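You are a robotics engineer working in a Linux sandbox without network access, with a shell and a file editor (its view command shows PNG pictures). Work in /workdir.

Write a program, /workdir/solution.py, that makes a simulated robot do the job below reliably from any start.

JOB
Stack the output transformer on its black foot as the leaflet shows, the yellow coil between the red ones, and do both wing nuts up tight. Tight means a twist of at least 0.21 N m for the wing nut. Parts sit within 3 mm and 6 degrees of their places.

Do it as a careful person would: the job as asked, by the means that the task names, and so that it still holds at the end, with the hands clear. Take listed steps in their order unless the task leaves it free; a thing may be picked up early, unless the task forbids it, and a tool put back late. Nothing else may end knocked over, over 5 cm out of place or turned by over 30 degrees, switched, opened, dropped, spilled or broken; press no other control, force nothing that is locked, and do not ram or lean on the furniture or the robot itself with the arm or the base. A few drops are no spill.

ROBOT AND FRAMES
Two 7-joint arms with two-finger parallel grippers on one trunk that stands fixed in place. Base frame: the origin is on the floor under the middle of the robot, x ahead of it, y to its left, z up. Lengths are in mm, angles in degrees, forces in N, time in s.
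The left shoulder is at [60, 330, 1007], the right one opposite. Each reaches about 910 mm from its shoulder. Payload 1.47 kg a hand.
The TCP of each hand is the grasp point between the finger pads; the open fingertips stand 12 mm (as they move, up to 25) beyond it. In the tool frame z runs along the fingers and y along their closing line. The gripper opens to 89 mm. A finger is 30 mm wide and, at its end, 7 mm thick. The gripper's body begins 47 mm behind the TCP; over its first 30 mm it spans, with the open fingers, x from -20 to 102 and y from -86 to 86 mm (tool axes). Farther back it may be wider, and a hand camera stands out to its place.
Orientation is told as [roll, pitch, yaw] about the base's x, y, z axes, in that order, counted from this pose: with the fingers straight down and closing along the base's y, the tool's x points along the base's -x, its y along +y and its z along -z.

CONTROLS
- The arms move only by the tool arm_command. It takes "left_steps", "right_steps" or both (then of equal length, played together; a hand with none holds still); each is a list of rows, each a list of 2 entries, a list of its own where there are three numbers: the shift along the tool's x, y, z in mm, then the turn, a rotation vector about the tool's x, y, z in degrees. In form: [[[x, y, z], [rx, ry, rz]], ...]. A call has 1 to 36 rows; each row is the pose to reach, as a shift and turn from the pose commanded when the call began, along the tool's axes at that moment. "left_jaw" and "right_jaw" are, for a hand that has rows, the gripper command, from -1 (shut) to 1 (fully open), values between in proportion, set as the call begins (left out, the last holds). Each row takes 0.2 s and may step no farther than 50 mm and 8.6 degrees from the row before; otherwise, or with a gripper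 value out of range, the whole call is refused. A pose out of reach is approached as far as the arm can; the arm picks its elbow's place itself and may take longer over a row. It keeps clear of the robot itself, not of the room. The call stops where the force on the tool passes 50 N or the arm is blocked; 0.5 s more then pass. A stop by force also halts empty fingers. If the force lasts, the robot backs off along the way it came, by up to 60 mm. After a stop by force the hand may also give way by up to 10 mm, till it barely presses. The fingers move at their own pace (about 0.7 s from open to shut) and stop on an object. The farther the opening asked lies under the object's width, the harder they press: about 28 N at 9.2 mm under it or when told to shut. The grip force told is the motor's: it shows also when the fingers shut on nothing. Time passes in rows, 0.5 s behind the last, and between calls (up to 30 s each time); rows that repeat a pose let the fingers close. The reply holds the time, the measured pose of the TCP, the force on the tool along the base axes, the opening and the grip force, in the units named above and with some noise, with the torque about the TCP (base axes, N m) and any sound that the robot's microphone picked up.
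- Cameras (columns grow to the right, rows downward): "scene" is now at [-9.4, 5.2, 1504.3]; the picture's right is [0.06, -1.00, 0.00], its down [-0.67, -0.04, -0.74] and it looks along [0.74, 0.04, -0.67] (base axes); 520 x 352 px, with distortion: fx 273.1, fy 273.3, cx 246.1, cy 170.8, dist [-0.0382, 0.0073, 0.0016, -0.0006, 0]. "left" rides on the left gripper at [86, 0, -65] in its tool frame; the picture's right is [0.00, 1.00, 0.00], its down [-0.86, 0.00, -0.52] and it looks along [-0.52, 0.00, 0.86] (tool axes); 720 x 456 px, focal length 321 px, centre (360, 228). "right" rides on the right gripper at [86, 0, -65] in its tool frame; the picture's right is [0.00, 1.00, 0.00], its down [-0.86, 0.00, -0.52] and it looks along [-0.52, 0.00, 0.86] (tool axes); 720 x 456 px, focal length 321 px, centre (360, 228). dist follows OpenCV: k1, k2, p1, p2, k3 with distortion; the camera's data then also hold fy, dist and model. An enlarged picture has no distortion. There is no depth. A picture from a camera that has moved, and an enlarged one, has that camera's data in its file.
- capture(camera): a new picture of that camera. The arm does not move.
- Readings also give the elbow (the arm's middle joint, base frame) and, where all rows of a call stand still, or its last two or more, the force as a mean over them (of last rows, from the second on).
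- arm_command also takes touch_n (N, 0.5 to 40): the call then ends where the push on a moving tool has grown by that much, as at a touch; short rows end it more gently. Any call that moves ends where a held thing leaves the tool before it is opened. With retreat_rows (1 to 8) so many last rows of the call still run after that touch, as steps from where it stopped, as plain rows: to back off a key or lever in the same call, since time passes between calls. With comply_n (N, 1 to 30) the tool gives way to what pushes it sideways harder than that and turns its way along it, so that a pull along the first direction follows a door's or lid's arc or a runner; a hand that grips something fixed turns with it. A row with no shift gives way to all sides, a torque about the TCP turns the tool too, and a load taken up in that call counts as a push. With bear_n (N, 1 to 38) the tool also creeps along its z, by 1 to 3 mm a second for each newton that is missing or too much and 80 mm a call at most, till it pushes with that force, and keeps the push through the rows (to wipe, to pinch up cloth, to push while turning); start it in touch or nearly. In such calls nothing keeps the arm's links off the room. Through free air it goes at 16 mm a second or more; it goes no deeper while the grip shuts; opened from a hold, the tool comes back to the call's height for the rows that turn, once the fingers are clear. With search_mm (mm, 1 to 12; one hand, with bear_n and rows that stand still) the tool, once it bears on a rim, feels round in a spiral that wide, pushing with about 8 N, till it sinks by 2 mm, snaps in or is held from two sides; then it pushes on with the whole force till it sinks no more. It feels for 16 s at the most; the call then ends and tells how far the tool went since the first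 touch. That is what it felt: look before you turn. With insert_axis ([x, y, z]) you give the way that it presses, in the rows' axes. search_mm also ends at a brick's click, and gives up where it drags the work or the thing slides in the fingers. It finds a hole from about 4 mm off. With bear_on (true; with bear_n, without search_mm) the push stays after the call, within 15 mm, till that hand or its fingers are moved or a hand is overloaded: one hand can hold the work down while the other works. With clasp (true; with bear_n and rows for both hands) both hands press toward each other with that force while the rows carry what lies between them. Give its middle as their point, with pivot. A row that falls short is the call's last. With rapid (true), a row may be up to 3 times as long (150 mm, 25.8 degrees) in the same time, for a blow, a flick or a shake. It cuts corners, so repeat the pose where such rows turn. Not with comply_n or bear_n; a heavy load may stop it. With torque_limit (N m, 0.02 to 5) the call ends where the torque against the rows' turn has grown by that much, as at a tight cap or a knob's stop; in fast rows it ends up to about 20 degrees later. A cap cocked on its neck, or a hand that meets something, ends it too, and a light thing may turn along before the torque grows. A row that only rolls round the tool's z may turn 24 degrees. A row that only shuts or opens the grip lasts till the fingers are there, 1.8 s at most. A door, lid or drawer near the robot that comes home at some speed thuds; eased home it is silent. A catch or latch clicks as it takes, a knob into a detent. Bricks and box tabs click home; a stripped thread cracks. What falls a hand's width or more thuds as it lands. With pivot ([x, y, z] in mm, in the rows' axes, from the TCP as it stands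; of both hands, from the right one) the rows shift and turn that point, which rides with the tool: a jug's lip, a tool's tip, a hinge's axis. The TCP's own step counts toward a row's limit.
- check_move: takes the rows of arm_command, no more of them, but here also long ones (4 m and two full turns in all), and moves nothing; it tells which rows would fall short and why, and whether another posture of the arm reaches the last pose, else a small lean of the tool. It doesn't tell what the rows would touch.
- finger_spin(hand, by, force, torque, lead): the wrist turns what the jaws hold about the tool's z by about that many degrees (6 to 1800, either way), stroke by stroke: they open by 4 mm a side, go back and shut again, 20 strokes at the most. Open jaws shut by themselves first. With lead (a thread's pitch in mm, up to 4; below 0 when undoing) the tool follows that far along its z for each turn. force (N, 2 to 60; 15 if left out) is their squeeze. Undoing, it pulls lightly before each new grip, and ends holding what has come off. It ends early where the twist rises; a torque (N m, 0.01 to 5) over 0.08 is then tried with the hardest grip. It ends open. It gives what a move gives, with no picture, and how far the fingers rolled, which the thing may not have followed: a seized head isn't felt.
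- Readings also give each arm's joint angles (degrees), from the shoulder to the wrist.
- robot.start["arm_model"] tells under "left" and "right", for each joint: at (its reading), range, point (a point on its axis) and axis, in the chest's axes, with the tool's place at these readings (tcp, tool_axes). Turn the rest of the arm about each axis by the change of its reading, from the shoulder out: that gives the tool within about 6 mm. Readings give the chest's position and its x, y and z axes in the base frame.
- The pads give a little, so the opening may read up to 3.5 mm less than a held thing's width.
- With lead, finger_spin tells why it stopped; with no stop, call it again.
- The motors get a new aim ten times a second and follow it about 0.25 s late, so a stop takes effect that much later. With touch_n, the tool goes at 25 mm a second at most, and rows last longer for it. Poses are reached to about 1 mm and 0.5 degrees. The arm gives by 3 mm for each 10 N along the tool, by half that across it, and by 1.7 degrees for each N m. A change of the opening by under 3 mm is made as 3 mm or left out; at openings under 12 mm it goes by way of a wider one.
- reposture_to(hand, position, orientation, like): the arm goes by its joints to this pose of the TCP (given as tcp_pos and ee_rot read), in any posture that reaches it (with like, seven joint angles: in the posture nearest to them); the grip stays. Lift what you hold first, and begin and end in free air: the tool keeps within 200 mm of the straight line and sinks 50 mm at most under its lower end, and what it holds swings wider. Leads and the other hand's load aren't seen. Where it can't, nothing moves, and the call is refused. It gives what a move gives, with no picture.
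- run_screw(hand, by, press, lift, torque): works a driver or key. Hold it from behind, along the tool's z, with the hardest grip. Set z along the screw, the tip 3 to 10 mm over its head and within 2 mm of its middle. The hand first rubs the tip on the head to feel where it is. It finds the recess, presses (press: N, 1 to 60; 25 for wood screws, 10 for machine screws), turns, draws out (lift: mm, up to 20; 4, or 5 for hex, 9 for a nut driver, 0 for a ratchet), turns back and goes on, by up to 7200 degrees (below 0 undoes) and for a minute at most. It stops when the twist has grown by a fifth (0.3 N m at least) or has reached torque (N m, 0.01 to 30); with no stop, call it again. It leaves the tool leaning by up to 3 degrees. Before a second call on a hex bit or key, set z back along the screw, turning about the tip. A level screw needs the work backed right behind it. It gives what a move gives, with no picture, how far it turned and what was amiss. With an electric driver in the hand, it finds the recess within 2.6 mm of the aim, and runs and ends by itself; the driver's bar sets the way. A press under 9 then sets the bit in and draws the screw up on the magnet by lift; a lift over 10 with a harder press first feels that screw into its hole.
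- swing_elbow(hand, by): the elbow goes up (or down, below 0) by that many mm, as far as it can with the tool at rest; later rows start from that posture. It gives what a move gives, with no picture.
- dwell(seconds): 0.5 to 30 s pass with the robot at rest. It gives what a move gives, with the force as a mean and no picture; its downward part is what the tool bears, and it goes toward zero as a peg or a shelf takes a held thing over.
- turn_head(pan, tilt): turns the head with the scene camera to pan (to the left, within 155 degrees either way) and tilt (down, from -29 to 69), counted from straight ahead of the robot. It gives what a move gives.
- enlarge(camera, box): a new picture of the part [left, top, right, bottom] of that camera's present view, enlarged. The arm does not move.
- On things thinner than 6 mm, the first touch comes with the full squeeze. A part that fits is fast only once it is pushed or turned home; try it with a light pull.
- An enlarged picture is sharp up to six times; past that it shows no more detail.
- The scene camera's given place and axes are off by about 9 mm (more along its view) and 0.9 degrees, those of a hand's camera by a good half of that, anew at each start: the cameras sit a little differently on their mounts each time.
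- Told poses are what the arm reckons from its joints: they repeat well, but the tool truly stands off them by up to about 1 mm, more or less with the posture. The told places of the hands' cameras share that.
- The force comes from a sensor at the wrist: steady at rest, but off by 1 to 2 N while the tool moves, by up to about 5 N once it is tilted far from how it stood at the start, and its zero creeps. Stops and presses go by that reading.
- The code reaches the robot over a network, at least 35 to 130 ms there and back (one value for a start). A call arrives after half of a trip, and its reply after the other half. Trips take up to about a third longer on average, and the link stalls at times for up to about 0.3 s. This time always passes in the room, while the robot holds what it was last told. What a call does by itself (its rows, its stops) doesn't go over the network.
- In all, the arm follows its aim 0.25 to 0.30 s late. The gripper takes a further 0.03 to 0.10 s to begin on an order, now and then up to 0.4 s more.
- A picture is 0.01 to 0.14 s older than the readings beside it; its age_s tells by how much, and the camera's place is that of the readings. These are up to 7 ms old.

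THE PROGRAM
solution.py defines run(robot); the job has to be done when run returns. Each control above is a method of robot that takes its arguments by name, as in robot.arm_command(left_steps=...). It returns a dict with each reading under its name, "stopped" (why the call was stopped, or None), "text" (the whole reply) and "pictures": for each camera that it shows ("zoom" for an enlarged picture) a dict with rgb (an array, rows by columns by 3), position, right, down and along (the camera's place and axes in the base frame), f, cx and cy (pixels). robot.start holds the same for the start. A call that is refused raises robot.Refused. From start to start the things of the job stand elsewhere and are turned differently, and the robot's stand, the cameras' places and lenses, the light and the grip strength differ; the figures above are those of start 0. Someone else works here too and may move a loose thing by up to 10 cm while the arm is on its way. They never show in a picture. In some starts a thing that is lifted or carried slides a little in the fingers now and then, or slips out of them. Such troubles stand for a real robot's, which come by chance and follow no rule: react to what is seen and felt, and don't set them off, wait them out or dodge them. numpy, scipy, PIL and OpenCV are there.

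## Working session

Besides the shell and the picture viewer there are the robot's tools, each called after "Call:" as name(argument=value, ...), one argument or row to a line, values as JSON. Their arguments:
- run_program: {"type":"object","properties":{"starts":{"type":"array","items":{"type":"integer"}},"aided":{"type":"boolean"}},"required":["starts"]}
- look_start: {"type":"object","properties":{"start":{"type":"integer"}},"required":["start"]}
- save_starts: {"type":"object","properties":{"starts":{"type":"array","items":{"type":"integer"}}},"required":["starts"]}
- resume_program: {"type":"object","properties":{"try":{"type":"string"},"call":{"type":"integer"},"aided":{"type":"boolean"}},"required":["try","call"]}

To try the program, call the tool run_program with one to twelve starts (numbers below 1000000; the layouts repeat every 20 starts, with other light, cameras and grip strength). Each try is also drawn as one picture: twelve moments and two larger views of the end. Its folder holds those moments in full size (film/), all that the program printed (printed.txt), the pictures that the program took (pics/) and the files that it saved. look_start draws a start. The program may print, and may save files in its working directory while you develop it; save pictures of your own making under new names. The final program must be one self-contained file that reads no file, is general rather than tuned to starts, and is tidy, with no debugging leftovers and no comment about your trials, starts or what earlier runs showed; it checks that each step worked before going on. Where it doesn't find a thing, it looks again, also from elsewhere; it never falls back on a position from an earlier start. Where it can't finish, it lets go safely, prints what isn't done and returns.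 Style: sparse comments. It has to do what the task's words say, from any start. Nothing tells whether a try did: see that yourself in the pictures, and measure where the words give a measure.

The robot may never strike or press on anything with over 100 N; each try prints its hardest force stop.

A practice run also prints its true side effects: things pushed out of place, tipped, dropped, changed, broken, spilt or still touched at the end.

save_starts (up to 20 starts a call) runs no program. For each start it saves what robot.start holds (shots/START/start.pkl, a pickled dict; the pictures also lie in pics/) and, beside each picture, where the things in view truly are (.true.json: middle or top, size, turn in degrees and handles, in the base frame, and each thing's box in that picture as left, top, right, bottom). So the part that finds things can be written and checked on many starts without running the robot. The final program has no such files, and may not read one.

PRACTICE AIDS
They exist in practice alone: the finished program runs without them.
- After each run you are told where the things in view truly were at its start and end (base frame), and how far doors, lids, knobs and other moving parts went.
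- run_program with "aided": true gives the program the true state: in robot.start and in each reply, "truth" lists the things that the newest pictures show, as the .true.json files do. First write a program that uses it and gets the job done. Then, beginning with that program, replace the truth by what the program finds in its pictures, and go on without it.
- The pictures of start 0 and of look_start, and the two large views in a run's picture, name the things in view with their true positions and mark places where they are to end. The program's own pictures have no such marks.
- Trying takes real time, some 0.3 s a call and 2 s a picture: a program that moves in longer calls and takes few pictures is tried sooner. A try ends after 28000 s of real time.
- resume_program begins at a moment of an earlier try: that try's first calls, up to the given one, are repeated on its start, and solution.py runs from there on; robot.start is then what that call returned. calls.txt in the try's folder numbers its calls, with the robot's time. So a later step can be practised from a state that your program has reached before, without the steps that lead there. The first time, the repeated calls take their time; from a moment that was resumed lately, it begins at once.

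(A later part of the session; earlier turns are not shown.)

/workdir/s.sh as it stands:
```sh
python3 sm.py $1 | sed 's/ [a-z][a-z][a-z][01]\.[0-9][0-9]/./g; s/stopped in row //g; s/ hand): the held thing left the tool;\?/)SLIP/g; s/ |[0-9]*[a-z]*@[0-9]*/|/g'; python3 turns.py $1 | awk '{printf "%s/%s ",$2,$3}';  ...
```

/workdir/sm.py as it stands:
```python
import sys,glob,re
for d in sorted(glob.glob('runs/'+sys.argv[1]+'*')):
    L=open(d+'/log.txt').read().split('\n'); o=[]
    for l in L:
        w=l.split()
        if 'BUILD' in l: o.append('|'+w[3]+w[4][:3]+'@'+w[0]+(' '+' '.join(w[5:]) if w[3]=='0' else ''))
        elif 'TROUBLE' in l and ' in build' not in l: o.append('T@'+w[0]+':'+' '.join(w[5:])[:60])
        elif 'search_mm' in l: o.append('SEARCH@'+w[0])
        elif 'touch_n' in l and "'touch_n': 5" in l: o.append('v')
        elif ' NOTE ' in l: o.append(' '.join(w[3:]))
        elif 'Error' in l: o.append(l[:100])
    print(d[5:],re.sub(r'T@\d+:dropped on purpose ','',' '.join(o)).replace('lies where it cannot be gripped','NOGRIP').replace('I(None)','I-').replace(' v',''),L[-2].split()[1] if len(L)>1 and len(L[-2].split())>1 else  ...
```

Call:
run_program(
  starts=[87,91,80,79,120,121,122,123,124,125,126,127],
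)

```text
start 87: the program ran to its end; ended at 823 s after 463 calls; force stops 0; side effects: none; picture: runs/053_start87/film.png
truly, at the start (base frame, mm): three-legged iron core middle [756.0, 170.0, 782.0], turned -90.0 degrees; red coil middle [706.0, 305.0, 763.0], turned -90.0 degrees; yellow coil middle [788.0, 305.0, 763.0], turned -90.0 degrees; red coil middle [624.0, 305.0, 763.0], turned -90.0 degrees; iron bar middle [656.0, 170.0, 771.0], turned -90.0 degrees; steel clamp channel middle [711.0, -260.0, 768.0], turned -90.0 degrees; terminal strip middle [781.0, -260.0, 770.0], turned -90.0 degrees; white collar middle [641.0, -230.0, 764.0], turned -90.0 degrees; white collar middle [641.0, -290.0, 764.0], turned -90.0 degrees; wing nut middle [691.0, -410.0, 766.0], turned -20.0 degrees; transformer foot middle [696.0, -50.0, 808.0], turned -90.0 degrees; transformer board middle [686.0, -50.0, 758.0], turned -90.0 degrees
truly, at the end (base frame, mm): three-legged iron core middle [696.0, -51.0, 786.0], turned -91.0 degrees; red coil middle [696.0, -51.0, 780.0], turned -91.0 degrees; yellow coil middle [697.0, -51.0, 792.0], turned -90.0 degrees; red coil middle [697.0, -51.0, 804.0], turned -91.0 degrees; iron bar middle [697.0, -52.0, 818.0], turned -91.0 degrees; steel clamp channel middle [697.0, -50.0, 821.0], turned -91.0 degrees; terminal strip middle [697.0, -50.0, 846.0], turned -90.0 degrees; wing nut middle [696.0, -104.0, 854.0], turned -58.0 degrees; teal t-shirt middle [684.0, 491.0, 789.0], its own corners (two of the hem, then the upper outer ends) [[692.0, 398.0, 748.0], [665.0, 502.0, 747.0], [813.0, 411.0, 757.0], [624.0, 422.0, 746.0]], the middle of its top edge [716.0, 602.0, 750.0], 12% lying open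; folded teal t-shirt middle [707.0, -633.0, 774.0], turned -89.0 degrees; folded teal t-shirt middle [713.0, -628.0, 754.0], turned -91.0 degrees; transformer foot middle [696.0, -50.0, 808.0], turned -91.0 degrees; transformer board middle [686.0, -50.0, 758.0], turned -90.0 degrees

start 91: the program ran to its end; ended at 720 s after 429 calls; force stops 0; side effects: none; picture: runs/053_start91/film.png
truly, at the start (base frame, mm): three-legged iron core middle [756.0, 170.0, 782.0], turned -90.0 degrees; red coil middle [706.0, 305.0, 763.0], turned -90.0 degrees; yellow coil middle [788.0, 305.0, 763.0], turned -90.0 degrees; red coil middle [624.0, 305.0, 763.0], turned -90.0 degrees; iron bar middle [656.0, 170.0, 771.0], turned -90.0 degrees; steel clamp channel middle [711.0, -260.0, 768.0], turned -90.0 degrees; terminal strip middle [781.0, -260.0, 770.0], turned -90.0 degrees; white collar middle [641.0, -230.0, 764.0], turned -90.0 degrees; white collar middle [641.0, -290.0, 764.0], turned -90.0 degrees; wing nut middle [691.0, -410.0, 766.0], turned -20.0 degrees; wing nut middle [771.0, -410.0, 766.0], turned 10.0 degrees; transformer foot middle [696.0, -50.0, 808.0], turned -90.0 degrees; transformer board middle [686.0, -50.0, 758.0], turned -90.0 degrees; folded teal t-shirt middle [707.0, -632.0, 774.0], turned -89.0 degrees; folded teal t-shirt middle [713.0, -628.0, 754.0], turned -91.0 degrees
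truly, at the end (base frame, mm): three-legged iron core middle [695.0, -50.0, 786.0], turned -91.0 degrees; red coil middle [695.0, -51.0, 780.0], turned -91.0 degrees; yellow coil middle [695.0, -51.0, 792.0], turned -90.0 degrees; red coil middle [696.0, -51.0, 804.0], turned -91.0 degrees; iron bar middle [696.0, -48.0, 818.0], turned -91.0 degrees; steel clamp channel middle [697.0, -51.0, 821.0], turned -91.0 degrees; terminal strip middle [696.0, -50.0, 846.0], turned -90.0 degrees; wing nut middle [695.0, -104.0, 854.0], turned -53.0 degrees; wing nut middle [697.0, 4.0, 854.0], turned -29.0 degrees; teal t-shirt middle [683.0, 492.0, 789.0], its own corners (two of the hem, then the upper outer ends) [[692.0, 398.0, 748.0], [664.0, 502.0, 747.0], [812.0, 411.0, 757.0], [624.0, 423.0, 746.0]], the middle of its top edge [716.0, 602.0, 750.0], 12% lying open; folded teal t-shirt middle [707.0, -632.0, 774.0], turned -89.0 degrees; folded teal t-shirt middle [713.0, -628.0, 754.0], turned -91.0 degrees; transformer foot middle [696.0, -50.0, 808.0], turned -91.0 degrees; transformer board middle [686.0, -50.0, 758.0], turned -90.0 degrees

start 80: the program ran to its end; ended at 716 s after 420 calls; force stops 0; side effects: none; picture: runs/053_start80/film.png
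truly, at the start (base frame, mm): three-legged iron core middle [756.0, 170.0, 782.0], turned -90.0 degrees; red coil middle [706.0, 305.0, 763.0], turned -90.0 degrees; yellow coil middle [788.0, 305.0, 763.0], turned -90.0 degrees; red coil middle [624.0, 305.0, 763.0], turned -90.0 degrees; iron bar middle [656.0, 170.0, 771.0], turned -90.0 degrees; steel clamp channel middle [711.0, -260.0, 768.0], turned -90.0 degrees; terminal strip middle [781.0, -260.0, 770.0], turned -90.0 degrees; white collar middle [641.0, -230.0, 764.0], turned -90.0 degrees; white collar middle [641.0, -290.0, 764.0], turned -90.0 degrees; wing nut middle [691.0, -410.0, 766.0], turned -20.0 degrees; wing nut middle [771.0, -410.0, 766.0], turned 10.0 degrees
truly, at the end (base frame, mm): three-legged iron core middle [696.0, -51.0, 786.0], turned -90.0 degrees; red coil middle [696.0, -52.0, 804.0], turned -90.0 degrees; yellow coil middle [695.0, -51.0, 792.0], turned -90.0 degrees; red coil middle [695.0, -51.0, 780.0], turned -90.0 degrees; iron bar middle [696.0, -51.0, 818.0], turned -91.0 degrees; steel clamp channel middle [696.0, -51.0, 821.0], turned -91.0 degrees; terminal strip middle [697.0, -50.0, 846.0], turned -90.0 degrees; wing nut middle [696.0, 3.0, 854.0], turned -26.0 degrees; teal t-shirt middle [684.0, 491.0, 789.0], its own corners (two of the hem, then the upper outer ends) [[692.0, 398.0, 748.0], [665.0, 502.0, 747.0], [813.0, 411.0, 757.0], [624.0, 422.0, 746.0]], the middle of its top edge [716.0, 602.0, 750.0], 12% lying open; folded teal t-shirt middle [707.0, -633.0, 774.0], turned -89.0 degrees; folded teal t-shirt middle [713.0, -628.0, 754.0], turned -91.0 degrees; transformer foot middle [696.0, -51.0, 808.0], turned -91.0 degrees; transformer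 board middle [686.0, -50.0, 758.0], turned -90.0 degrees

start 79: the program ran to its end; ended at 840 s after 505 calls; force stops 0; side effects: none; picture: runs/053_start79/film.png
truly, at the start (base frame, mm): three-legged iron core middle [756.0, 170.0, 782.0], turned -90.0 degrees; red coil middle [706.0, 305.0, 763.0], turned -90.0 degrees; yellow coil middle [788.0, 305.0, 763.0], turned -90.0 degrees; red coil middle [624.0, 305.0, 763.0], turned -90.0 degrees; iron bar middle [656.0, 170.0, 771.0], turned -90.0 degrees; steel clamp channel middle [711.0, -260.0, 768.0], turned -90.0 degrees; terminal strip middle [781.0, -260.0, 770.0], turned -90.0 degrees; white collar middle [641.0, -230.0, 764.0], turned -90.0 degrees; white collar middle [641.0, -290.0, 764.0], turned -90.0 degrees; transformer foot middle [696.0, -50.0, 808.0], turned -90.0 degrees; transformer board middle [686.0, -50.0, 758.0], turned -90.0 degrees; teal t-shirt middle [683.0, 492.0, 789.0], its own corners (two of the hem, then the upper outer ends) [[692.0, 398.0, 748.0], [664.0, 502.0, 747.0], [812.0, 411.0, 757.0], [624.0, 423.0, 746.0]], the middle of its top edge [716.0, 602.0, 750.0], 12% lying open
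truly, at the end (base frame, mm): three-legged iron core middle [696.0, -51.0, 786.0], turned -90.0 degrees; red coil middle [697.0, -51.0, 804.0], turned -90.0 degrees; yellow coil middle [697.0, -51.0, 792.0], turned -89.0 degrees; red coil middle [697.0, -51.0, 780.0], turned -90.0 degrees; iron bar middle [696.0, -50.0, 818.0], turned -90.0 degrees; steel clamp channel middle [696.0, -50.0, 821.0], turned -91.0 degrees; terminal strip middle [697.0, -50.0, 846.0], turned -90.0 degrees; wing nut middle [696.0, -104.0, 854.0], turned -70.0 degrees; wing nut middle [697.0, 4.0, 854.0], turned -32.0 degrees; teal t-shirt middle [683.0, 492.0, 789.0], its own corners (two of the hem, then the upper outer ends) [[692.0, 398.0, 748.0], [664.0, 502.0, 747.0], [812.0, 411.0, 757.0], [624.0, 423.0, 746.0]], the middle of its top edge [716.0, 602.0, 750.0], 12% lying open; folded teal t-shirt middle [707.0, -632.0, 774.0], turned -89.0 degrees; folded teal t-shirt middle [713.0, -628.0, 754.0], turned -91.0 degrees; transformer foot middle [696.0, -50.0, 808.0], turned -90.0 degrees; transformer board middle [686.0, -50.0, 758.0], turned -90.0 degrees

start 120: the program ran to its end; ended at 753 s after 420 calls; force stops 0; side effects: none; picture: runs/053_start120/film.png
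truly, at the start (base frame, mm): three-legged iron core middle [756.0, 170.0, 782.0], turned -90.0 degrees; red coil middle [706.0, 305.0, 763.0], turned -90.0 degrees; yellow coil middle [788.0, 305.0, 763.0], turned -90.0 degrees; red coil middle [624.0, 305.0, 763.0], turned -90.0 degrees; iron bar middle [656.0, 170.0, 771.0], turned -90.0 degrees; steel clamp channel middle [711.0, -260.0, 768.0], turned -90.0 degrees; terminal strip middle [781.0, -260.0, 770.0], turned -90.0 degrees; white collar middle [641.0, -230.0, 764.0], turned -90.0 degrees; white collar middle [641.0, -290.0, 764.0], turned -90.0 degrees; wing nut middle [691.0, -410.0, 766.0], turned -20.0 degrees; wing nut middle [771.0, -410.0, 766.0], turned 10.0 degrees; transformer foot middle [696.0, -50.0, 808.0], turned -90.0 degrees; transformer board middle [686.0, -50.0, 758.0], turned -90.0 degrees
truly, at the end (base frame, mm): three-legged iron core middle [696.0, -50.0, 786.0], turned -90.0 degrees; red coil middle [696.0, -51.0, 804.0], turned -90.0 degrees; yellow coil middle [697.0, -51.0, 792.0], turned -90.0 degrees; red coil middle [696.0, -51.0, 780.0], turned -90.0 degrees; iron bar middle [696.0, -51.0, 818.0], turned -91.0 degrees; steel clamp channel middle [696.0, -50.0, 821.0], turned -91.0 degrees; terminal strip middle [697.0, -50.0, 846.0], turned -90.0 degrees; white collar middle [697.0, 3.0, 834.0], turned -60.0 degrees; wing nut middle [696.0, 3.0, 854.0], turned -29.0 degrees; teal t-shirt middle [684.0, 491.0, 789.0], its own corners (two of the hem, then the upper outer ends) [[692.0, 398.0, 748.0], [665.0, 502.0, 747.0], [813.0, 411.0, 757.0], [624.0, 422.0, 746.0]], the middle of its top edge [716.0, 602.0, 750.0], 12% lying open; folded teal t-shirt middle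 [707.0, -633.0, 774.0], turned -89.0 degrees; folded teal t-shirt middle [713.0, -628.0, 754.0], turned -91.0 degrees; transformer foot middle [696.0, -51.0, 808.0], turned -91.0 degrees; transformer board middle [686.0, -50.0, 758.0], turned -90.0 degrees

start 121: the program ran to its end; ended at 745 s after 418 calls; force stops 0; side effects: none; picture: runs/053_start121/film.png
truly, at the start (base frame, mm): three-legged iron core middle [756.0, 170.0, 782.0], turned -90.0 degrees; red coil middle [706.0, 305.0, 763.0], turned -90.0 degrees; yellow coil middle [788.0, 305.0, 763.0], turned -90.0 degrees; red coil middle [624.0, 305.0, 763.0], turned -90.0 degrees; iron bar middle [656.0, 170.0, 771.0], turned -90.0 degrees; steel clamp channel middle [711.0, -260.0, 768.0], turned -90.0 degrees; terminal strip middle [781.0, -260.0, 770.0], turned -90.0 degrees; white collar middle [641.0, -230.0, 764.0], turned -90.0 degrees; white collar middle [641.0, -290.0, 764.0], turned -90.0 degrees; wing nut middle [771.0, -410.0, 766.0], turned 10.0 degrees; folded teal t-shirt middle [707.0, -633.0, 774.0], turned -89.0 degrees; folded teal t-shirt middle [713.0, -628.0, 754.0], turned -91.0 degrees
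truly, at the end (base frame, mm): three-legged iron core middle [696.0, -51.0, 786.0], turned -90.0 degrees; red coil middle [695.0, -52.0, 780.0], turned -90.0 degrees; yellow coil middle [696.0, -52.0, 792.0], turned -90.0 degrees; red coil middle [696.0, -51.0, 804.0], turned -90.0 degrees; iron bar middle [697.0, -50.0, 818.0], turned -91.0 degrees; steel clamp channel middle [696.0, -51.0, 821.0], turned -90.0 degrees; terminal strip middle [697.0, -51.0, 846.0], turned -91.0 degrees; wing nut middle [697.0, 3.0, 854.0], turned -27.0 degrees; teal t-shirt middle [684.0, 491.0, 789.0], its own corners (two of the hem, then the upper outer ends) [[692.0, 398.0, 748.0], [665.0, 502.0, 747.0], [813.0, 411.0, 757.0], [624.0, 422.0, 746.0]], the middle of its top edge [716.0, 602.0, 750.0], 12% lying open; folded teal t-shirt middle [707.0, -633.0, 774.0], turned -89.0 degrees; folded teal t-shirt middle [713.0, -628.0, 754.0], turned -91.0 degrees; transformer foot middle [696.0, -51.0, 808.0], turned -91.0 degrees; transformer board middle [686.0, -50.0, 758.0], turned -90.0 degrees

start 122: the program ran to its end; ended at 753 s after 439 calls; force stops 0; side effects: none; picture: runs/053_start122/film.png
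truly, at the start (base frame, mm): three-legged iron core middle [756.0, 170.0, 782.0], turned -90.0 degrees; red coil middle [706.0, 305.0, 763.0], turned -90.0 degrees; yellow coil middle [788.0, 305.0, 763.0], turned -90.0 degrees; red coil middle [624.0, 305.0, 763.0], turned -90.0 degrees; iron bar middle [656.0, 170.0, 771.0], turned -90.0 degrees; steel clamp channel middle [711.0, -260.0, 768.0], turned -90.0 degrees; terminal strip middle [781.0, -260.0, 770.0], turned -90.0 degrees; white collar middle [641.0, -230.0, 764.0], turned -90.0 degrees; white collar middle [641.0, -290.0, 764.0], turned -90.0 degrees; wing nut middle [691.0, -410.0, 766.0], turned -20.0 degrees; wing nut middle [771.0, -410.0, 766.0], turned 10.0 degrees
truly, at the end (base frame, mm): three-legged iron core middle [696.0, -51.0, 786.0], turned -91.0 degrees; red coil middle [696.0, -52.0, 804.0], turned -91.0 degrees; yellow coil middle [695.0, -52.0, 792.0], turned -91.0 degrees; red coil middle [696.0, -52.0, 780.0], turned -91.0 degrees; iron bar middle [696.0, -51.0, 818.0], turned -91.0 degrees; steel clamp channel middle [696.0, -51.0, 821.0], turned -91.0 degrees; terminal strip middle [697.0, -51.0, 846.0], turned -91.0 degrees; wing nut middle [697.0, 3.0, 854.0], turned -24.0 degrees; teal t-shirt middle [684.0, 491.0, 789.0], its own corners (two of the hem, then the upper outer ends) [[692.0, 398.0, 748.0], [665.0, 502.0, 747.0], [813.0, 411.0, 757.0], [624.0, 422.0, 746.0]], the middle of its top edge [716.0, 602.0, 750.0], 12% lying open; folded teal t-shirt middle [707.0, -633.0, 774.0], turned -89.0 degrees; folded teal t-shirt middle [713.0, -628.0, 754.0], turned -91.0 degrees; transformer foot middle [696.0, -51.0, 808.0], turned -91.0 degrees; transformer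 board middle [686.0, -50.0, 758.0], turned -90.0 degrees

start 123: the program ran to its end; ended at 905 s after 502 calls; force stops 0; side effects: none; picture: runs/053_start123/film.png
truly, at the start (base frame, mm): three-legged iron core middle [756.0, 170.0, 782.0], turned -90.0 degrees; red coil middle [706.0, 305.0, 763.0], turned -90.0 degrees; yellow coil middle [788.0, 305.0, 763.0], turned -90.0 degrees; red coil middle [624.0, 305.0, 763.0], turned -90.0 degrees; iron bar middle [656.0, 170.0, 771.0], turned -90.0 degrees; steel clamp channel middle [711.0, -260.0, 768.0], turned -90.0 degrees; terminal strip middle [781.0, -260.0, 770.0], turned -90.0 degrees; white collar middle [641.0, -230.0, 764.0], turned -90.0 degrees; white collar middle [641.0, -290.0, 764.0], turned -90.0 degrees; teal t-shirt middle [683.0, 492.0, 789.0], its own corners (two of the hem, then the upper outer ends) [[692.0, 398.0, 748.0], [664.0, 502.0, 747.0], [812.0, 411.0, 757.0], [624.0, 423.0, 746.0]], the middle of its top edge [716.0, 602.0, 750.0], 12% lying open
truly, at the end (base frame, mm): three-legged iron core middle [696.0, -51.0, 786.0], turned -90.0 degrees; red coil middle [696.0, -52.0, 804.0], turned -90.0 degrees; yellow coil middle [696.0, -52.0, 792.0], turned -90.0 degrees; red coil middle [696.0, -51.0, 780.0], turned -90.0 degrees; iron bar middle [697.0, -51.0, 818.0], turned -90.0 degrees; steel clamp channel middle [697.0, -50.0, 821.0], turned -91.0 degrees; terminal strip middle [696.0, -50.0, 846.0], turned -90.0 degrees; wing nut middle [696.0, 3.0, 854.0], turned -28.0 degrees; teal t-shirt middle [683.0, 492.0, 789.0], its own corners (two of the hem, then the upper outer ends) [[692.0, 398.0, 748.0], [664.0, 502.0, 747.0],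 [812.0, 411.0, 757.0], [624.0, 423.0, 746.0]], the middle of its top edge [716.0, 602.0, 750.0], 12% lying open; folded teal t-shirt middle [707.0, -632.0, 774.0], turned -89.0 degrees; folded teal t-shirt middle [713.0, -628.0, 754.0], turned -91.0 degrees; transformer foot middle [696.0, -50.0, 808.0], turned -91.0 degrees; transformer board middle [686.0, -50.0, 758.0], turned -90.0 degrees

start 124: the program ran to its end; ended at 785 s after 435 calls; force stops 0; side effects: none; picture: runs/053_start124/film.png
truly, at the start (base frame, mm): three-legged iron core middle [756.0, 170.0, 782.0], turned -90.0 degrees; red coil middle [706.0, 305.0, 763.0], turned -90.0 degrees; yellow coil middle [788.0, 305.0, 763.0], turned -90.0 degrees; red coil middle [624.0, 305.0, 763.0], turned -90.0 degrees; iron bar middle [656.0, 170.0, 771.0], turned -90.0 degrees; steel clamp channel middle [711.0, -260.0, 768.0], turned -90.0 degrees; terminal strip middle [781.0, -260.0, 770.0], turned -90.0 degrees; white collar middle [641.0, -230.0, 764.0], turned -90.0 degrees; white collar middle [641.0, -290.0, 764.0], turned -90.0 degrees; transformer foot middle [696.0, -50.0, 808.0], turned -90.0 degrees; transformer board middle [686.0, -50.0, 758.0], turned -90.0 degrees
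truly, at the end (base frame, mm): three-legged iron core middle [695.0, -51.0, 786.0], turned -90.0 degrees; red coil middle [695.0, -52.0, 780.0], turned -91.0 degrees; yellow coil middle [696.0, -52.0, 792.0], turned -90.0 degrees; red coil middle [696.0, -51.0, 804.0], turned -90.0 degrees; iron bar middle [696.0, -50.0, 818.0], turned -91.0 degrees; steel clamp channel middle [696.0, -50.0, 821.0], turned -91.0 degrees; terminal strip middle [697.0, -51.0, 846.0], turned -90.0 degrees; wing nut middle [696.0, 4.0, 854.0], turned -29.0 degrees; teal t-shirt middle [684.0, 491.0, 789.0], its own corners (two of the hem, then the upper outer ends) [[692.0, 398.0, 748.0], [665.0, 502.0, 747.0], [813.0, 411.0, 757.0], [624.0, 422.0, 746.0]], the middle of its top edge [716.0, 602.0, 750.0], 12% lying open; folded teal t-shirt middle [707.0, -633.0, 774.0], turned -89.0 degrees; folded teal t-shirt middle [713.0, -628.0, 754.0], turned -91.0 degrees; transformer foot middle [696.0, -50.0, 808.0], turned -91.0 degrees; transformer board middle [686.0, -50.0, 758.0], turned -90.0 degrees

start 125: the program ran to its end; ended at 793 s after 447 calls; force stops 0; side effects: none; picture: runs/053_start125/film.png
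truly, at the start (base frame, mm): three-legged iron core middle [756.0, 170.0, 782.0], turned -90.0 degrees; red coil middle [706.0, 305.0, 763.0], turned -90.0 degrees; yellow coil middle [788.0, 305.0, 763.0], turned -90.0 degrees; red coil middle [624.0, 305.0, 763.0], turned -90.0 degrees; iron bar middle [656.0, 170.0, 771.0], turned -90.0 degrees; steel clamp channel middle [711.0, -260.0, 768.0], turned -90.0 degrees; terminal strip middle [781.0, -260.0, 770.0], turned -90.0 degrees; white collar middle [641.0, -230.0, 764.0], turned -90.0 degrees; white collar middle [641.0, -290.0, 764.0], turned -90.0 degrees; wing nut middle [691.0, -410.0, 766.0], turned -20.0 degrees; wing nut middle [771.0, -410.0, 766.0], turned 10.0 degrees
truly, at the end (base frame, mm): three-legged iron core middle [696.0, -51.0, 786.0], turned -90.0 degrees; red coil middle [696.0, -52.0, 780.0], turned -90.0 degrees; yellow coil middle [696.0, -51.0, 792.0], turned -90.0 degrees; red coil middle [696.0, -51.0, 804.0], turned -90.0 degrees; iron bar middle [696.0, -50.0, 818.0], turned -91.0 degrees; steel clamp channel middle [696.0, -50.0, 821.0], turned -91.0 degrees; terminal strip middle [696.0, -51.0, 846.0], turned -90.0 degrees; wing nut middle [696.0, 3.0, 854.0], turned -29.0 degrees; teal t-shirt middle [683.0, 492.0, 789.0], its own corners (two of the hem, then the upper outer ends) [[692.0, 398.0, 748.0], [664.0, 502.0, 747.0], [812.0, 411.0, 757.0], [624.0, 423.0, 746.0]], the middle of its top edge [716.0, 602.0, 750.0], 12% lying open; folded teal t-shirt middle [707.0, -632.0, 774.0], turned -89.0 degrees; folded teal t-shirt middle [713.0, -628.0, 754.0], turned -91.0 degrees; transformer foot middle [696.0, -51.0, 808.0], turned -90.0 degrees; transformer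 board middle [686.0, -50.0, 758.0], turned -90.0 degrees

start 126: the program ran to its end; ended at 789 s after 438 calls; force stops 0; side effects: none; picture: runs/053_start126/film.png
truly, at the start (base frame, mm): three-legged iron core middle [756.0, 170.0, 782.0], turned -90.0 degrees; red coil middle [706.0, 305.0, 763.0], turned -90.0 degrees; yellow coil middle [788.0, 305.0, 763.0], turned -90.0 degrees; red coil middle [624.0, 305.0, 763.0], turned -90.0 degrees; iron bar middle [656.0, 170.0, 771.0], turned -90.0 degrees; steel clamp channel middle [711.0, -260.0, 768.0], turned -90.0 degrees; terminal strip middle [781.0, -260.0, 770.0], turned -90.0 degrees; white collar middle [641.0, -230.0, 764.0], turned -90.0 degrees; white collar middle [641.0, -290.0, 764.0], turned -90.0 degrees; wing nut middle [691.0, -410.0, 766.0], turned -20.0 degrees; wing nut middle [771.0, -410.0, 766.0], turned 10.0 degrees; folded teal t-shirt middle [707.0, -633.0, 774.0], turned -89.0 degrees; folded teal t-shirt middle [713.0, -628.0, 754.0], turned -91.0 degrees
truly, at the end (base frame, mm): three-legged iron core middle [696.0, -50.0, 786.0], turned -90.0 degrees; red coil middle [696.0, -51.0, 780.0], turned -91.0 degrees; yellow coil middle [697.0, -51.0, 792.0], turned -90.0 degrees; red coil middle [697.0, -51.0, 804.0], turned -91.0 degrees; iron bar middle [696.0, -50.0, 818.0], turned -91.0 degrees; steel clamp channel middle [696.0, -50.0, 821.0], turned -90.0 degrees; terminal strip middle [696.0, -51.0, 846.0], turned -90.0 degrees; wing nut middle [697.0, 4.0, 854.0], turned -14.0 degrees; teal t-shirt middle [684.0, 491.0, 789.0], its own corners (two of the hem, then the upper outer ends) [[692.0, 398.0, 748.0], [665.0, 502.0, 747.0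], [813.0, 411.0, 757.0], [624.0, 422.0, 746.0]], the middle of its top edge [716.0, 602.0, 750.0], 12% lying open; folded teal t-shirt middle [707.0, -633.0, 774.0], turned -89.0 degrees; folded teal t-shirt middle [713.0, -628.0, 754.0], turned -91.0 degrees; transformer foot middle [696.0, -50.0, 808.0], turned -91.0 degrees; transformer board middle [686.0, -50.0, 758.0], turned -90.0 degrees

start 127: the program ran to its end; ended at 770 s after 420 calls; force stops 0; side effects: none; picture: runs/053_start127/film.png
truly, at the start (base frame, mm): three-legged iron core middle [756.0, 170.0, 782.0], turned -90.0 degrees; red coil middle [706.0, 305.0, 763.0], turned -90.0 degrees; yellow coil middle [788.0, 305.0, 763.0], turned -90.0 degrees; red coil middle [624.0, 305.0, 763.0], turned -90.0 degrees; iron bar middle [656.0, 170.0, 771.0], turned -90.0 degrees; steel clamp channel middle [711.0, -260.0, 768.0], turned -90.0 degrees; terminal strip middle [781.0, -260.0, 770.0], turned -90.0 degrees; white collar middle [641.0, -230.0, 764.0], turned -90.0 degrees; white collar middle [641.0, -290.0, 764.0], turned -90.0 degrees; wing nut middle [691.0, -410.0, 766.0], turned -20.0 degrees; wing nut middle [771.0, -410.0, 766.0], turned 10.0 degrees
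truly, at the end (base frame, mm): three-legged iron core middle [696.0, -51.0, 786.0], turned -91.0 degrees; red coil middle [696.0, -51.0, 804.0], turned -91.0 degrees; yellow coil middle [696.0, -51.0, 792.0], turned -90.0 degrees; red coil middle [696.0, -51.0, 780.0], turned -91.0 degrees; iron bar middle [697.0, -49.0, 818.0], turned -91.0 degrees; steel clamp channel middle [696.0, -50.0, 821.0], turned -91.0 degrees; terminal strip middle [697.0, -50.0, 846.0], turned -90.0 degrees; white collar middle [697.0, 4.0, 834.0], turned -83.0 degrees; wing nut middle [697.0, 4.0, 854.0], turned -30.0 degrees; teal t-shirt middle [684.0, 491.0, 789.0], its own corners (two of the hem, then the upper outer ends) [[692.0, 398.0, 748.0], [665.0, 502.0, 747.0], [813.0, 411.0, 757.0], [624.0, 422.0, 746.0]], the middle of its top edge [716.0, 602.0, 750.0], 12% lying open; folded teal t-shirt middle [707.0, -633.0, 774.0], turned -89.0 degrees; folded teal t-shirt middle [713.0, -628.0, 754.0], turned -91.0 degrees; transformer foot middle [696.0, -50.0, 808.0], turned -91.0 degrees; transformer board middle [686.0, -50.0, 758.0], turned -90.0 degrees
```

```bash
cd /workdir; ./s.sh 053; echo; for f in runs/053_start*/log.txt; do echo $f $(awk '/BUILD 1 /{exit} /  held/{print $0}' $f | head -3 | sed 's/.*held//'); done; ls runs/053_start120; cat turns.py
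```

```text
053_start120 v|...........|||||| SEARCH@127| SEARCH@142|||| R R t t t t T T T 752s
053_start121 v|...........|||||| SEARCH@130| SEARCH@145|||| R R t t t t T T T 745s
053_start122 v|...........|||| T@90:13 (left)SLIP I(0.84,2)|| SEARCH@145| SEARCH@160|||| R R t t t t T T T 753s
053_start123 v|........... T@34:4 (left)SLIP  I- I(0.87,108) PUT I(0.83,0)| T@92:11 (left)SLIP I(0.93,0)| T@126:16 (left)SLIP I(0.98,0)||||||||| R R t t t t T T T 905s
053_start124 v|...........||| T@71:the red coil is not where it was I(0.99,1)||| SEARCH@140|||| SEARCH@200| R R t t t t T T T 785s
053_start125 v|...........|| T@57:the yellow coil is not where it was I(0.97,1)| T@84:the red coil is not where it was I(0.99,1)|| SEARCH@137| SEARCH@152|||| SEARCH@212| R R t t t t T T T 793s
053_start126 v|...........|||| T@90:the bar is not where it was I(0.94,1)|| SEARCH@145| SEARCH@160|||| R R t t t t T T T 789s
053_start127 v|...........|||||| SEARCH@127| SEARCH@142|||| R R t t t t T T T 770s
053_start79 v|...........||||| SEARCH@120|| SEARCH@149||| T@190:13 (right)SLIP I(0.95,0)| R R t t t t T T@408:a wing nut was not seen on its stud T T@425:a wing nut was not seen on its stud| I(0.87,2) t T T T 840s
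053_start80 v|...........||||||||||| R R t t t t T T T 716s
053_start87 v|...........||||||||||| R R R t t t t T T T 823s
053_start91 v|...........||||||| SEARCH@153|||| R R t t t t T T T 720s
2317/2309 2314/2320 2312/2316 2317/2306 2314/2310 2317/2322 2319/2320 2315/2326 2337/2373 2313/2309 2294/3057 2315/2320 
runs/053_start120/log.txt [ 7.66 -0.13 -41.85 -0.15 -12.06 -0.28]
runs/053_start121/log.txt [ 8.24 -0.2 -42.35 -0.28 -12.84 -0.14]
runs/053_start122/log.txt [ 8.21 -0.18 -41.97 -0.28 -13.09 -0.19]
runs/053_start123/log.txt [ 7.3 -0.05 -42.45 -0.04 -12.58 -0.31]
runs/053_start124/log.txt [ 7.44 -0.49 -42.54 -0.6 -11.94 -0.11]
runs/053_start125/log.txt [ 7.98 -0.3 -42.08 -0.37 -12.96 0.01]
runs/053_start126/log.txt [ 8.63 -0.01 -42.04 0.1 -13.01 -0.11]
runs/053_start127/log.txt [ 8.35 -0.3 -42.47 -0.35 -12.93 -0.29]
runs/053_start79/log.txt [ 7.04 -0.18 -42.33 -0.11 -12. -0.09]
runs/053_start80/log.txt [ 9.01 -0.46 -42.1 -0.55 -12.87 -0.48]
runs/053_start87/log.txt [ 6.16 -0.08 -43.02 -0.01 -11.91 -0.1 ]
runs/053_start91/log.txt [ 10.02 -0.32 -41.99 -0.03 -13.96 -0.01]
calls.txt
film
film.png
fits.pkl
log.txt
pics
printed.txt
solution.py
state022.pkl
state041.pkl
state055.pkl
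state069.pkl
state083.pkl
state097.pkl
state116.pkl
state131.pkl
state146.pkl
state161.pkl
state176.pkl
state191.pkl
z005.png
z006.png
z008.png
z011.png
z012.png
z025.png
z027.png
z029.png
z035.png
z041.png
z043.png
z049.png
z055.png
z057.png
z063.png
z069.png
z071.png
z077.png
z083.png
z085.png
z091.png
z097.png
z100.png
z102.png
z104.png
z110.png
z116.png
z118.png
z124.png
z131.png
z133.png
z139.png
z146.png
z148.png
z154.png
z161.png
z163.png
z170.png
z176.png
z178.png
z185.png
z191.png
z193.png
z245.png
z297.png
z305.png
z313.png
z341.png
z369.png
z384.png
z408.png
import sys,glob,re,numpy as np
for d in sorted(glob.glob('runs/'+sys.argv[1]+'*')):
    L=open(d+'/log.txt').read().split('BUILD 11')[-1].split('\n'); tot={0:0,1:0}; prev=None; z={}; foot=None
    for l in L:
        m=re.search(r'fit wing nut \[(\S+) (\S+) (\S+) y(\S+)',l)
        if m: z[int(float(m[2])<-50)]=(float(m[3]),round(float(m[4])%180))
        m=re.search(r'> r \d+ (\{.*?\})? *\[(.*?)\] \[(.*?)\].* w (\S+)',l)
        if not m: continue
        y=float(m[2].split(',')[1]); yaw=float(m[3].split(',')[2]); w=float(m[4])
        if prev is not None and w<17: tot[int(y<-50)]+=(prev-yaw+90)%360-90
        prev=yaw
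    print(d[5:],'%.0f %.0f'%(tot[0],tot[1]),z)
```

```bash
cd /workdir && sed -n '/BUILD 5 /,/BUILD 7 /p' runs/053_start120/log.txt | cut -c1-260; echo; sed -n '/BUILD 11 /,$p' runs/053_start87/log.txt | grep -v "  > " | cut -c1-200; echo;  sed -n '/BUILD 11 /,$p' runs/053_start79/log.txt | grep -v "  > " | cut -c1-200
```

```text
97 182s BUILD 5 channel 
97 182s   plan ('right', [180, 0, 180])
98 185s    > l 10 {'left_jaw': 1.0} [563.5, 270.4, 987.2] [-0.1, -0.2, 143.8] F [0.1, -0.1, -0.4] Tz 0.01 w 88.8 
99 188s    > r 9 {'right_jaw': 1.0} [635.9, -49.2, 968.5] [0.2, 14.8, 179.7] F [0.1, -0.3, 0.1] Tz 0.0 w 88.8 
101 190s    > r 8 {'right_jaw': 1.0} [675.8, -49.3, 910.2] [0.0, 0.0, 130.0] F [0.1, -0.1, -0.3] Tz 0.01 w 88.8 
102 190s      fit foot [694.7 -49.3 756.7 y90.1 t0.0] 0.79 z100
102 190s      fit foot [694.7 -49.3 756.8 y90.1 t0.0] 0.72 z100
103 196s    > r 21 {'right_jaw': 1.0} [710.4, -258.4, 824.7] [-0.1, 0.1, -89.8] F [-0.2, -0.3, -0.1] Tz 0.01 w 88.8 
104 196s      fit channel [710.1 -259.0 762.0 y90.0 t0.0] 0.92 z104
104 196s   pinch [710.1 -259.0 786.9 y-90.0 t0.0] [33.  14.  11.4]
105 198s    > r 4 {'right_jaw': 0.06} [710.7, -259.7, 800.9] [0.1, 0.1, -90.1] F [0.3, -0.2, -0.2] Tz 0.0 w 46.8 
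106 199s    > r 5 {'touch_n': 6} [710.6, -258.9, 786.4] [0.0, 0.1, -90.1] F [0.0, -0.1, 0.0] Tz 0.01 w 46.8 
107 201s    > r 1 {'right_jaw': -1.0} [710.8, -258.9, 786.6] [0.0, 0.1, -90.1] F [0.0, -0.3, 0.1] Tz 0.01 w 32.8 
108 202s    > r 4  [710.9, -259.0, 793.2] [0.0, 0.1, -90.1] F [0.0, -0.1, -1.5] Tz -0.01 w 32.8 
109 208s    > r 22  [695.3, -48.9, 900.7] [0.0, 0.1, -90.0] F [0.2, -0.2, -1.7] Tz 0.0 w 32.8 
110 208s      fit channel [694.3 -48.7 876.0 y-89.8 t0.1] 0.76 z110
110 208s      fit channel [694.4 -48.9 875.7 y-89.8 t0.1] 0.73 z110
110 208s      fit foot [694.6 -49.3 756.8 y90.2 t0.0] 0.30 z110
110 208s   held [  0.6    0.07 -24.49   0.1    0.06   0.17]
111 210s    > r 4  [695.6, -49.1, 887.8] [0.0, 0.1, -90.1] F [0.1, -0.3, -1.5] Tz 0.01 w 32.8 
112 215s    > r 22 {'touch_n': 5.0} [695.5, -48.7, 840.3] [0.0, 0.1, -90.1] F [0.1, -0.4, 0.4] Tz 0.01 w 32.8 stopped in row 22 (right hand): the force on the tool changed by as much as was asked; the commanded pose now lies on the row's line, as far along as 
113 216s    > r 1 {'right_jaw': -0.03} [695.5, -48.8, 840.2] [0.0, 0.1, -90.1] F [0.2, -0.3, 0.0] Tz 0.01 w 42.4 
114 217s    > r 5  [694.6, -48.3, 891.5] [-0.2, -0.1, -90.0] F [0.0, -0.2, -0.3] Tz 0.0 w 42.4 
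115 219s    > r 1 {'right_jaw': 1.0} [694.9, -48.5, 891.8] [-0.2, -0.1, -90.0] F [0.2, -0.2, -0.3] Tz 0.0 w 88.8 
116 219s      fit channel [694.6 -48.5 815.7 y-90.0 t0.1] 0.83 z116
116 219s      fit foot [694.9 -49.2 756.7 y90.1 t0.0] 0.92 z116
116 219s   seat off [  0.66   0.29   0.86  -0.09  -0.01 179.89]
116 219s BUILD 6 collar 
116 219s   plan ('right', [90, 4, 120])
117 223s    > r 16 {'right_jaw': 1.0} [639.5, -229.2, 823.0] [0.2, 3.8, 180.0] F [-0.1, -0.2, -0.1] Tz 0.0 w 88.8 
118 223s      fit collar [639.6 -229.5 756.8 y90.0 t0.0] 0.97 z118
118 223s   pinch [638.3 -229.5 784.5 y180.0 t4.0] [16.   14.   11.94]
119 225s    > r 4 {'right_jaw': -0.33} [638.9, -229.7, 800.2] [0.2, 3.8, -179.8] F [-0.1, -0.2, -0.3] Tz 0.0 w 29.6 
120 227s    > r 6 {'touch_n': 6} [639.4, -229.5, 785.0] [0.2, 3.8, -179.8] F [0.2, -0.6, -0.1] Tz 0.0 w 29.6 
121 228s    > r 1 {'right_jaw': -1.0} [639.2, -229.4, 785.1] [0.2, 4.3, -179.8] F [0.2, -0.3, -0.2] Tz 0.0 w 16.0 
122 229s    > r 4  [639.1, -229.6, 790.4] [0.2, 4.3, -179.8] F [-0.2, -0.2, -0.2] Tz -0.01 w 16.0 
123 236s    > r 31  [694.9, 3.8, 904.9] [0.2, 4.1, -150.1] F [0.0, -0.3, -0.3] Tz 0.01 w 16.0 
124 236s      fit collar [695.1 4.7 876.6 y-150.1 t0.2] 0.87 z124
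124 236s      fit collar [695.4 4.9 877.1 y-150.1 t0.2] 0.81 z124
124 236s      fit foot [694.8 -49.2 756.7 y90.2 t0.0] 0.85 z124
124 236s   held [  1.13   0.05 -28.38   0.1   -4.01  -0.07]
125 238s    > r 4  [694.2, 4.1, 892.6] [-0.2, 4.2, -149.7] F [0.0, -0.4, -0.2] Tz 0.0 w 16.0 
126 240s    > r 17 {'touch_n': 5.0} [694.7, 4.2, 886.7] [-0.2, 4.1, -149.7] F [0.2, -0.5, -0.5] Tz 0.0 w 16.0 stopped in row 9 (right hand): the force on the tool changed by as much as was asked; the commanded pose now lies on the row's line, as far along as t
127 247s    > r 5 {'bear_n': 6, 'search_mm': 2, 'insert_axis': [-0.07, 0.0, 1.0]} [694.8, 3.0, 855.1] [-0.5, 4.8, -149.8] F [-0.3, 0.5, 1.0] Tz 0.01 w 16.0 the right tool went since the first touch: [0.0, -1.1, -14.4] stopped in row 5 (right hand): it sank and
128 248s    > r 1 {'right_jaw': -0.42} [694.5, 3.1, 853.7] [-0.5, 4.7, -149.8] F [0.0, -0.4, -0.2] Tz 0.02 w 26.0 
129 249s    > r 4  [694.4, 3.0, 890.9] [-0.5, 4.8, -149.8] F [0.0, -0.5, -0.2] Tz 0.0 w 26.0 
130 250s    > r 1 {'right_jaw': 1.0} [694.5, 2.9, 890.7] [-0.5, 4.8, -149.8] F [0.0, -0.1, -0.3] Tz -0.01 w 88.8 
131 250s      fit collar [695.1 4.4 827.0 y-149.8 t0.0] 0.97 z131
131 250s      fit foot [694.9 -49.2 756.7 y90.1 t0.0] 0.60 z131
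131 250s   seat off [ -0.33  -0.34   0.25   0.02   0.   120.03]
131 250s BUILD 7 collar 

194 373s BUILD 11 up
196 374s      fit wing nut [695.9 -103.1 851.3 y-141.4 t0.0] 0.86 z196
241 456s   NOTE R
244 458s      fit wing nut [695.7 -103.4 846.3 y129.0 t0.1] 0.86 z244
252 475s      fit wing nut [695.7 -103.2 846.0 y-113.6 t0.1] 0.78 z252
259 489s   pinch [695.4 -48.9 860.9 y-89.4 t0.0] [34.  14.   8.6]
268 505s      fit wing nut [695.9 -103.1 846.8 y-160.4 t0.0] 0.87 z268
281 527s   NOTE R
284 531s      fit wing nut [695.8 4.6 851.4 y-149.9 t0.1] 0.82 z284
333 622s   NOTE R
336 628s      fit wing nut [695.8 -103.3 844.8 y125.3 t0.0] 0.89 z336
341 644s   NOTE t
344 650s      fit wing nut [695.4 4.6 845.6 y137.4 t0.0] 0.91 z344
349 665s   NOTE t
352 672s      fit wing nut [695.9 -103.1 844.9 y-176.9 t0.1] 0.81 z352
377 706s   NOTE t
380 714s      fit wing nut [695.6 5.0 845.7 y-163.2 t0.0] 0.91 z380
405 748s   NOTE t
408 755s      fit wing nut [695.9 -103.3 843.6 y145.7 t0.0] 0.90 z408
432 783s   NOTE T
435 787s      fit wing nut [695.7 4.9 846.4 y165.4 t0.0] 0.93 z435
448 803s   NOTE T
451 806s      fit wing nut [695.5 -103.5 844.1 y-54.0 t0.1] 0.90 z451
461 819s   NOTE T

215 397s BUILD 11 up
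217 399s      fit wing nut [695.7 -104.4 851.8 y-150.7 t0.0] 0.81 z217
266 483s   NOTE R
269 488s      fit wing nut [696.1 3.4 852.3 y-149.6 t0.0] 0.77 z269
318 574s   NOTE R
321 581s      fit wing nut [695.3 2.9 845.3 y136.3 t0.2] 0.71 z321
326 594s   NOTE t
329 599s      fit wing nut [694.9 -104.9 845.3 y134.0 t0.1] 0.80 z329
334 613s   NOTE t
337 620s      fit wing nut [695.9 2.8 844.0 y-165.5 t0.1] 0.72 z337
362 652s   NOTE t
365 660s      fit wing nut [695.7 -105.2 843.8 y-168.0 t0.1] 0.77 z365
390 694s   NOTE t
393 702s      fit wing nut [695.8 2.8 845.5 y159.7 t0.1] 0.89 z393
405 716s   NOTE T
408 718s      fit wing nut [695.6 -104.8 843.4 y137.5 t0.1] 0.47 z408
408 718s TROUBLE in sight_nut a wing nut was not seen on its stud
412 723s      fit wing nut [695.4 2.6 845.4 y-26.1 t0.2] 0.65 z412
422 735s   NOTE T
425 738s      fit wing nut [695.5 -104.8 844.1 y137.5 t0.1] 0.53 z425
425 738s TROUBLE in sight_nut a wing nut was not seen on its stud
427 740s BUILD 10 wing nut 
434 749s      lying wing nut [ 696. -105.  857.] 0.87[694.4 -104.6 844.9 y-38.1 t1.6] 0.54[691.8 -103.6 846.0 y131.5 t19.8] [430, 432, 434]
434 749s   NOTE I(0.87,2)
436 756s      fit wing nut [695.3 -105.2 845.6 y-38.0 t0.1] 0.82 z436
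461 788s   NOTE t
464 791s      fit wing nut [694.9 -105.0 845.1 y-59.7 t0.2] 0.85 z464
477 806s   NOTE T
480 809s      fit wing nut [695.8 3.2 846.5 y-29.7 t0.1] 0.84 z480
490 821s   NOTE T
493 824s      fit wing nut [694.9 -104.7 845.5 y-66.5 t0.1] 0.85 z493
503 836s   NOTE T
```

```bash
cd /workdir && cat src/*.py > final_v6.txt
```

```text
(no output)
```

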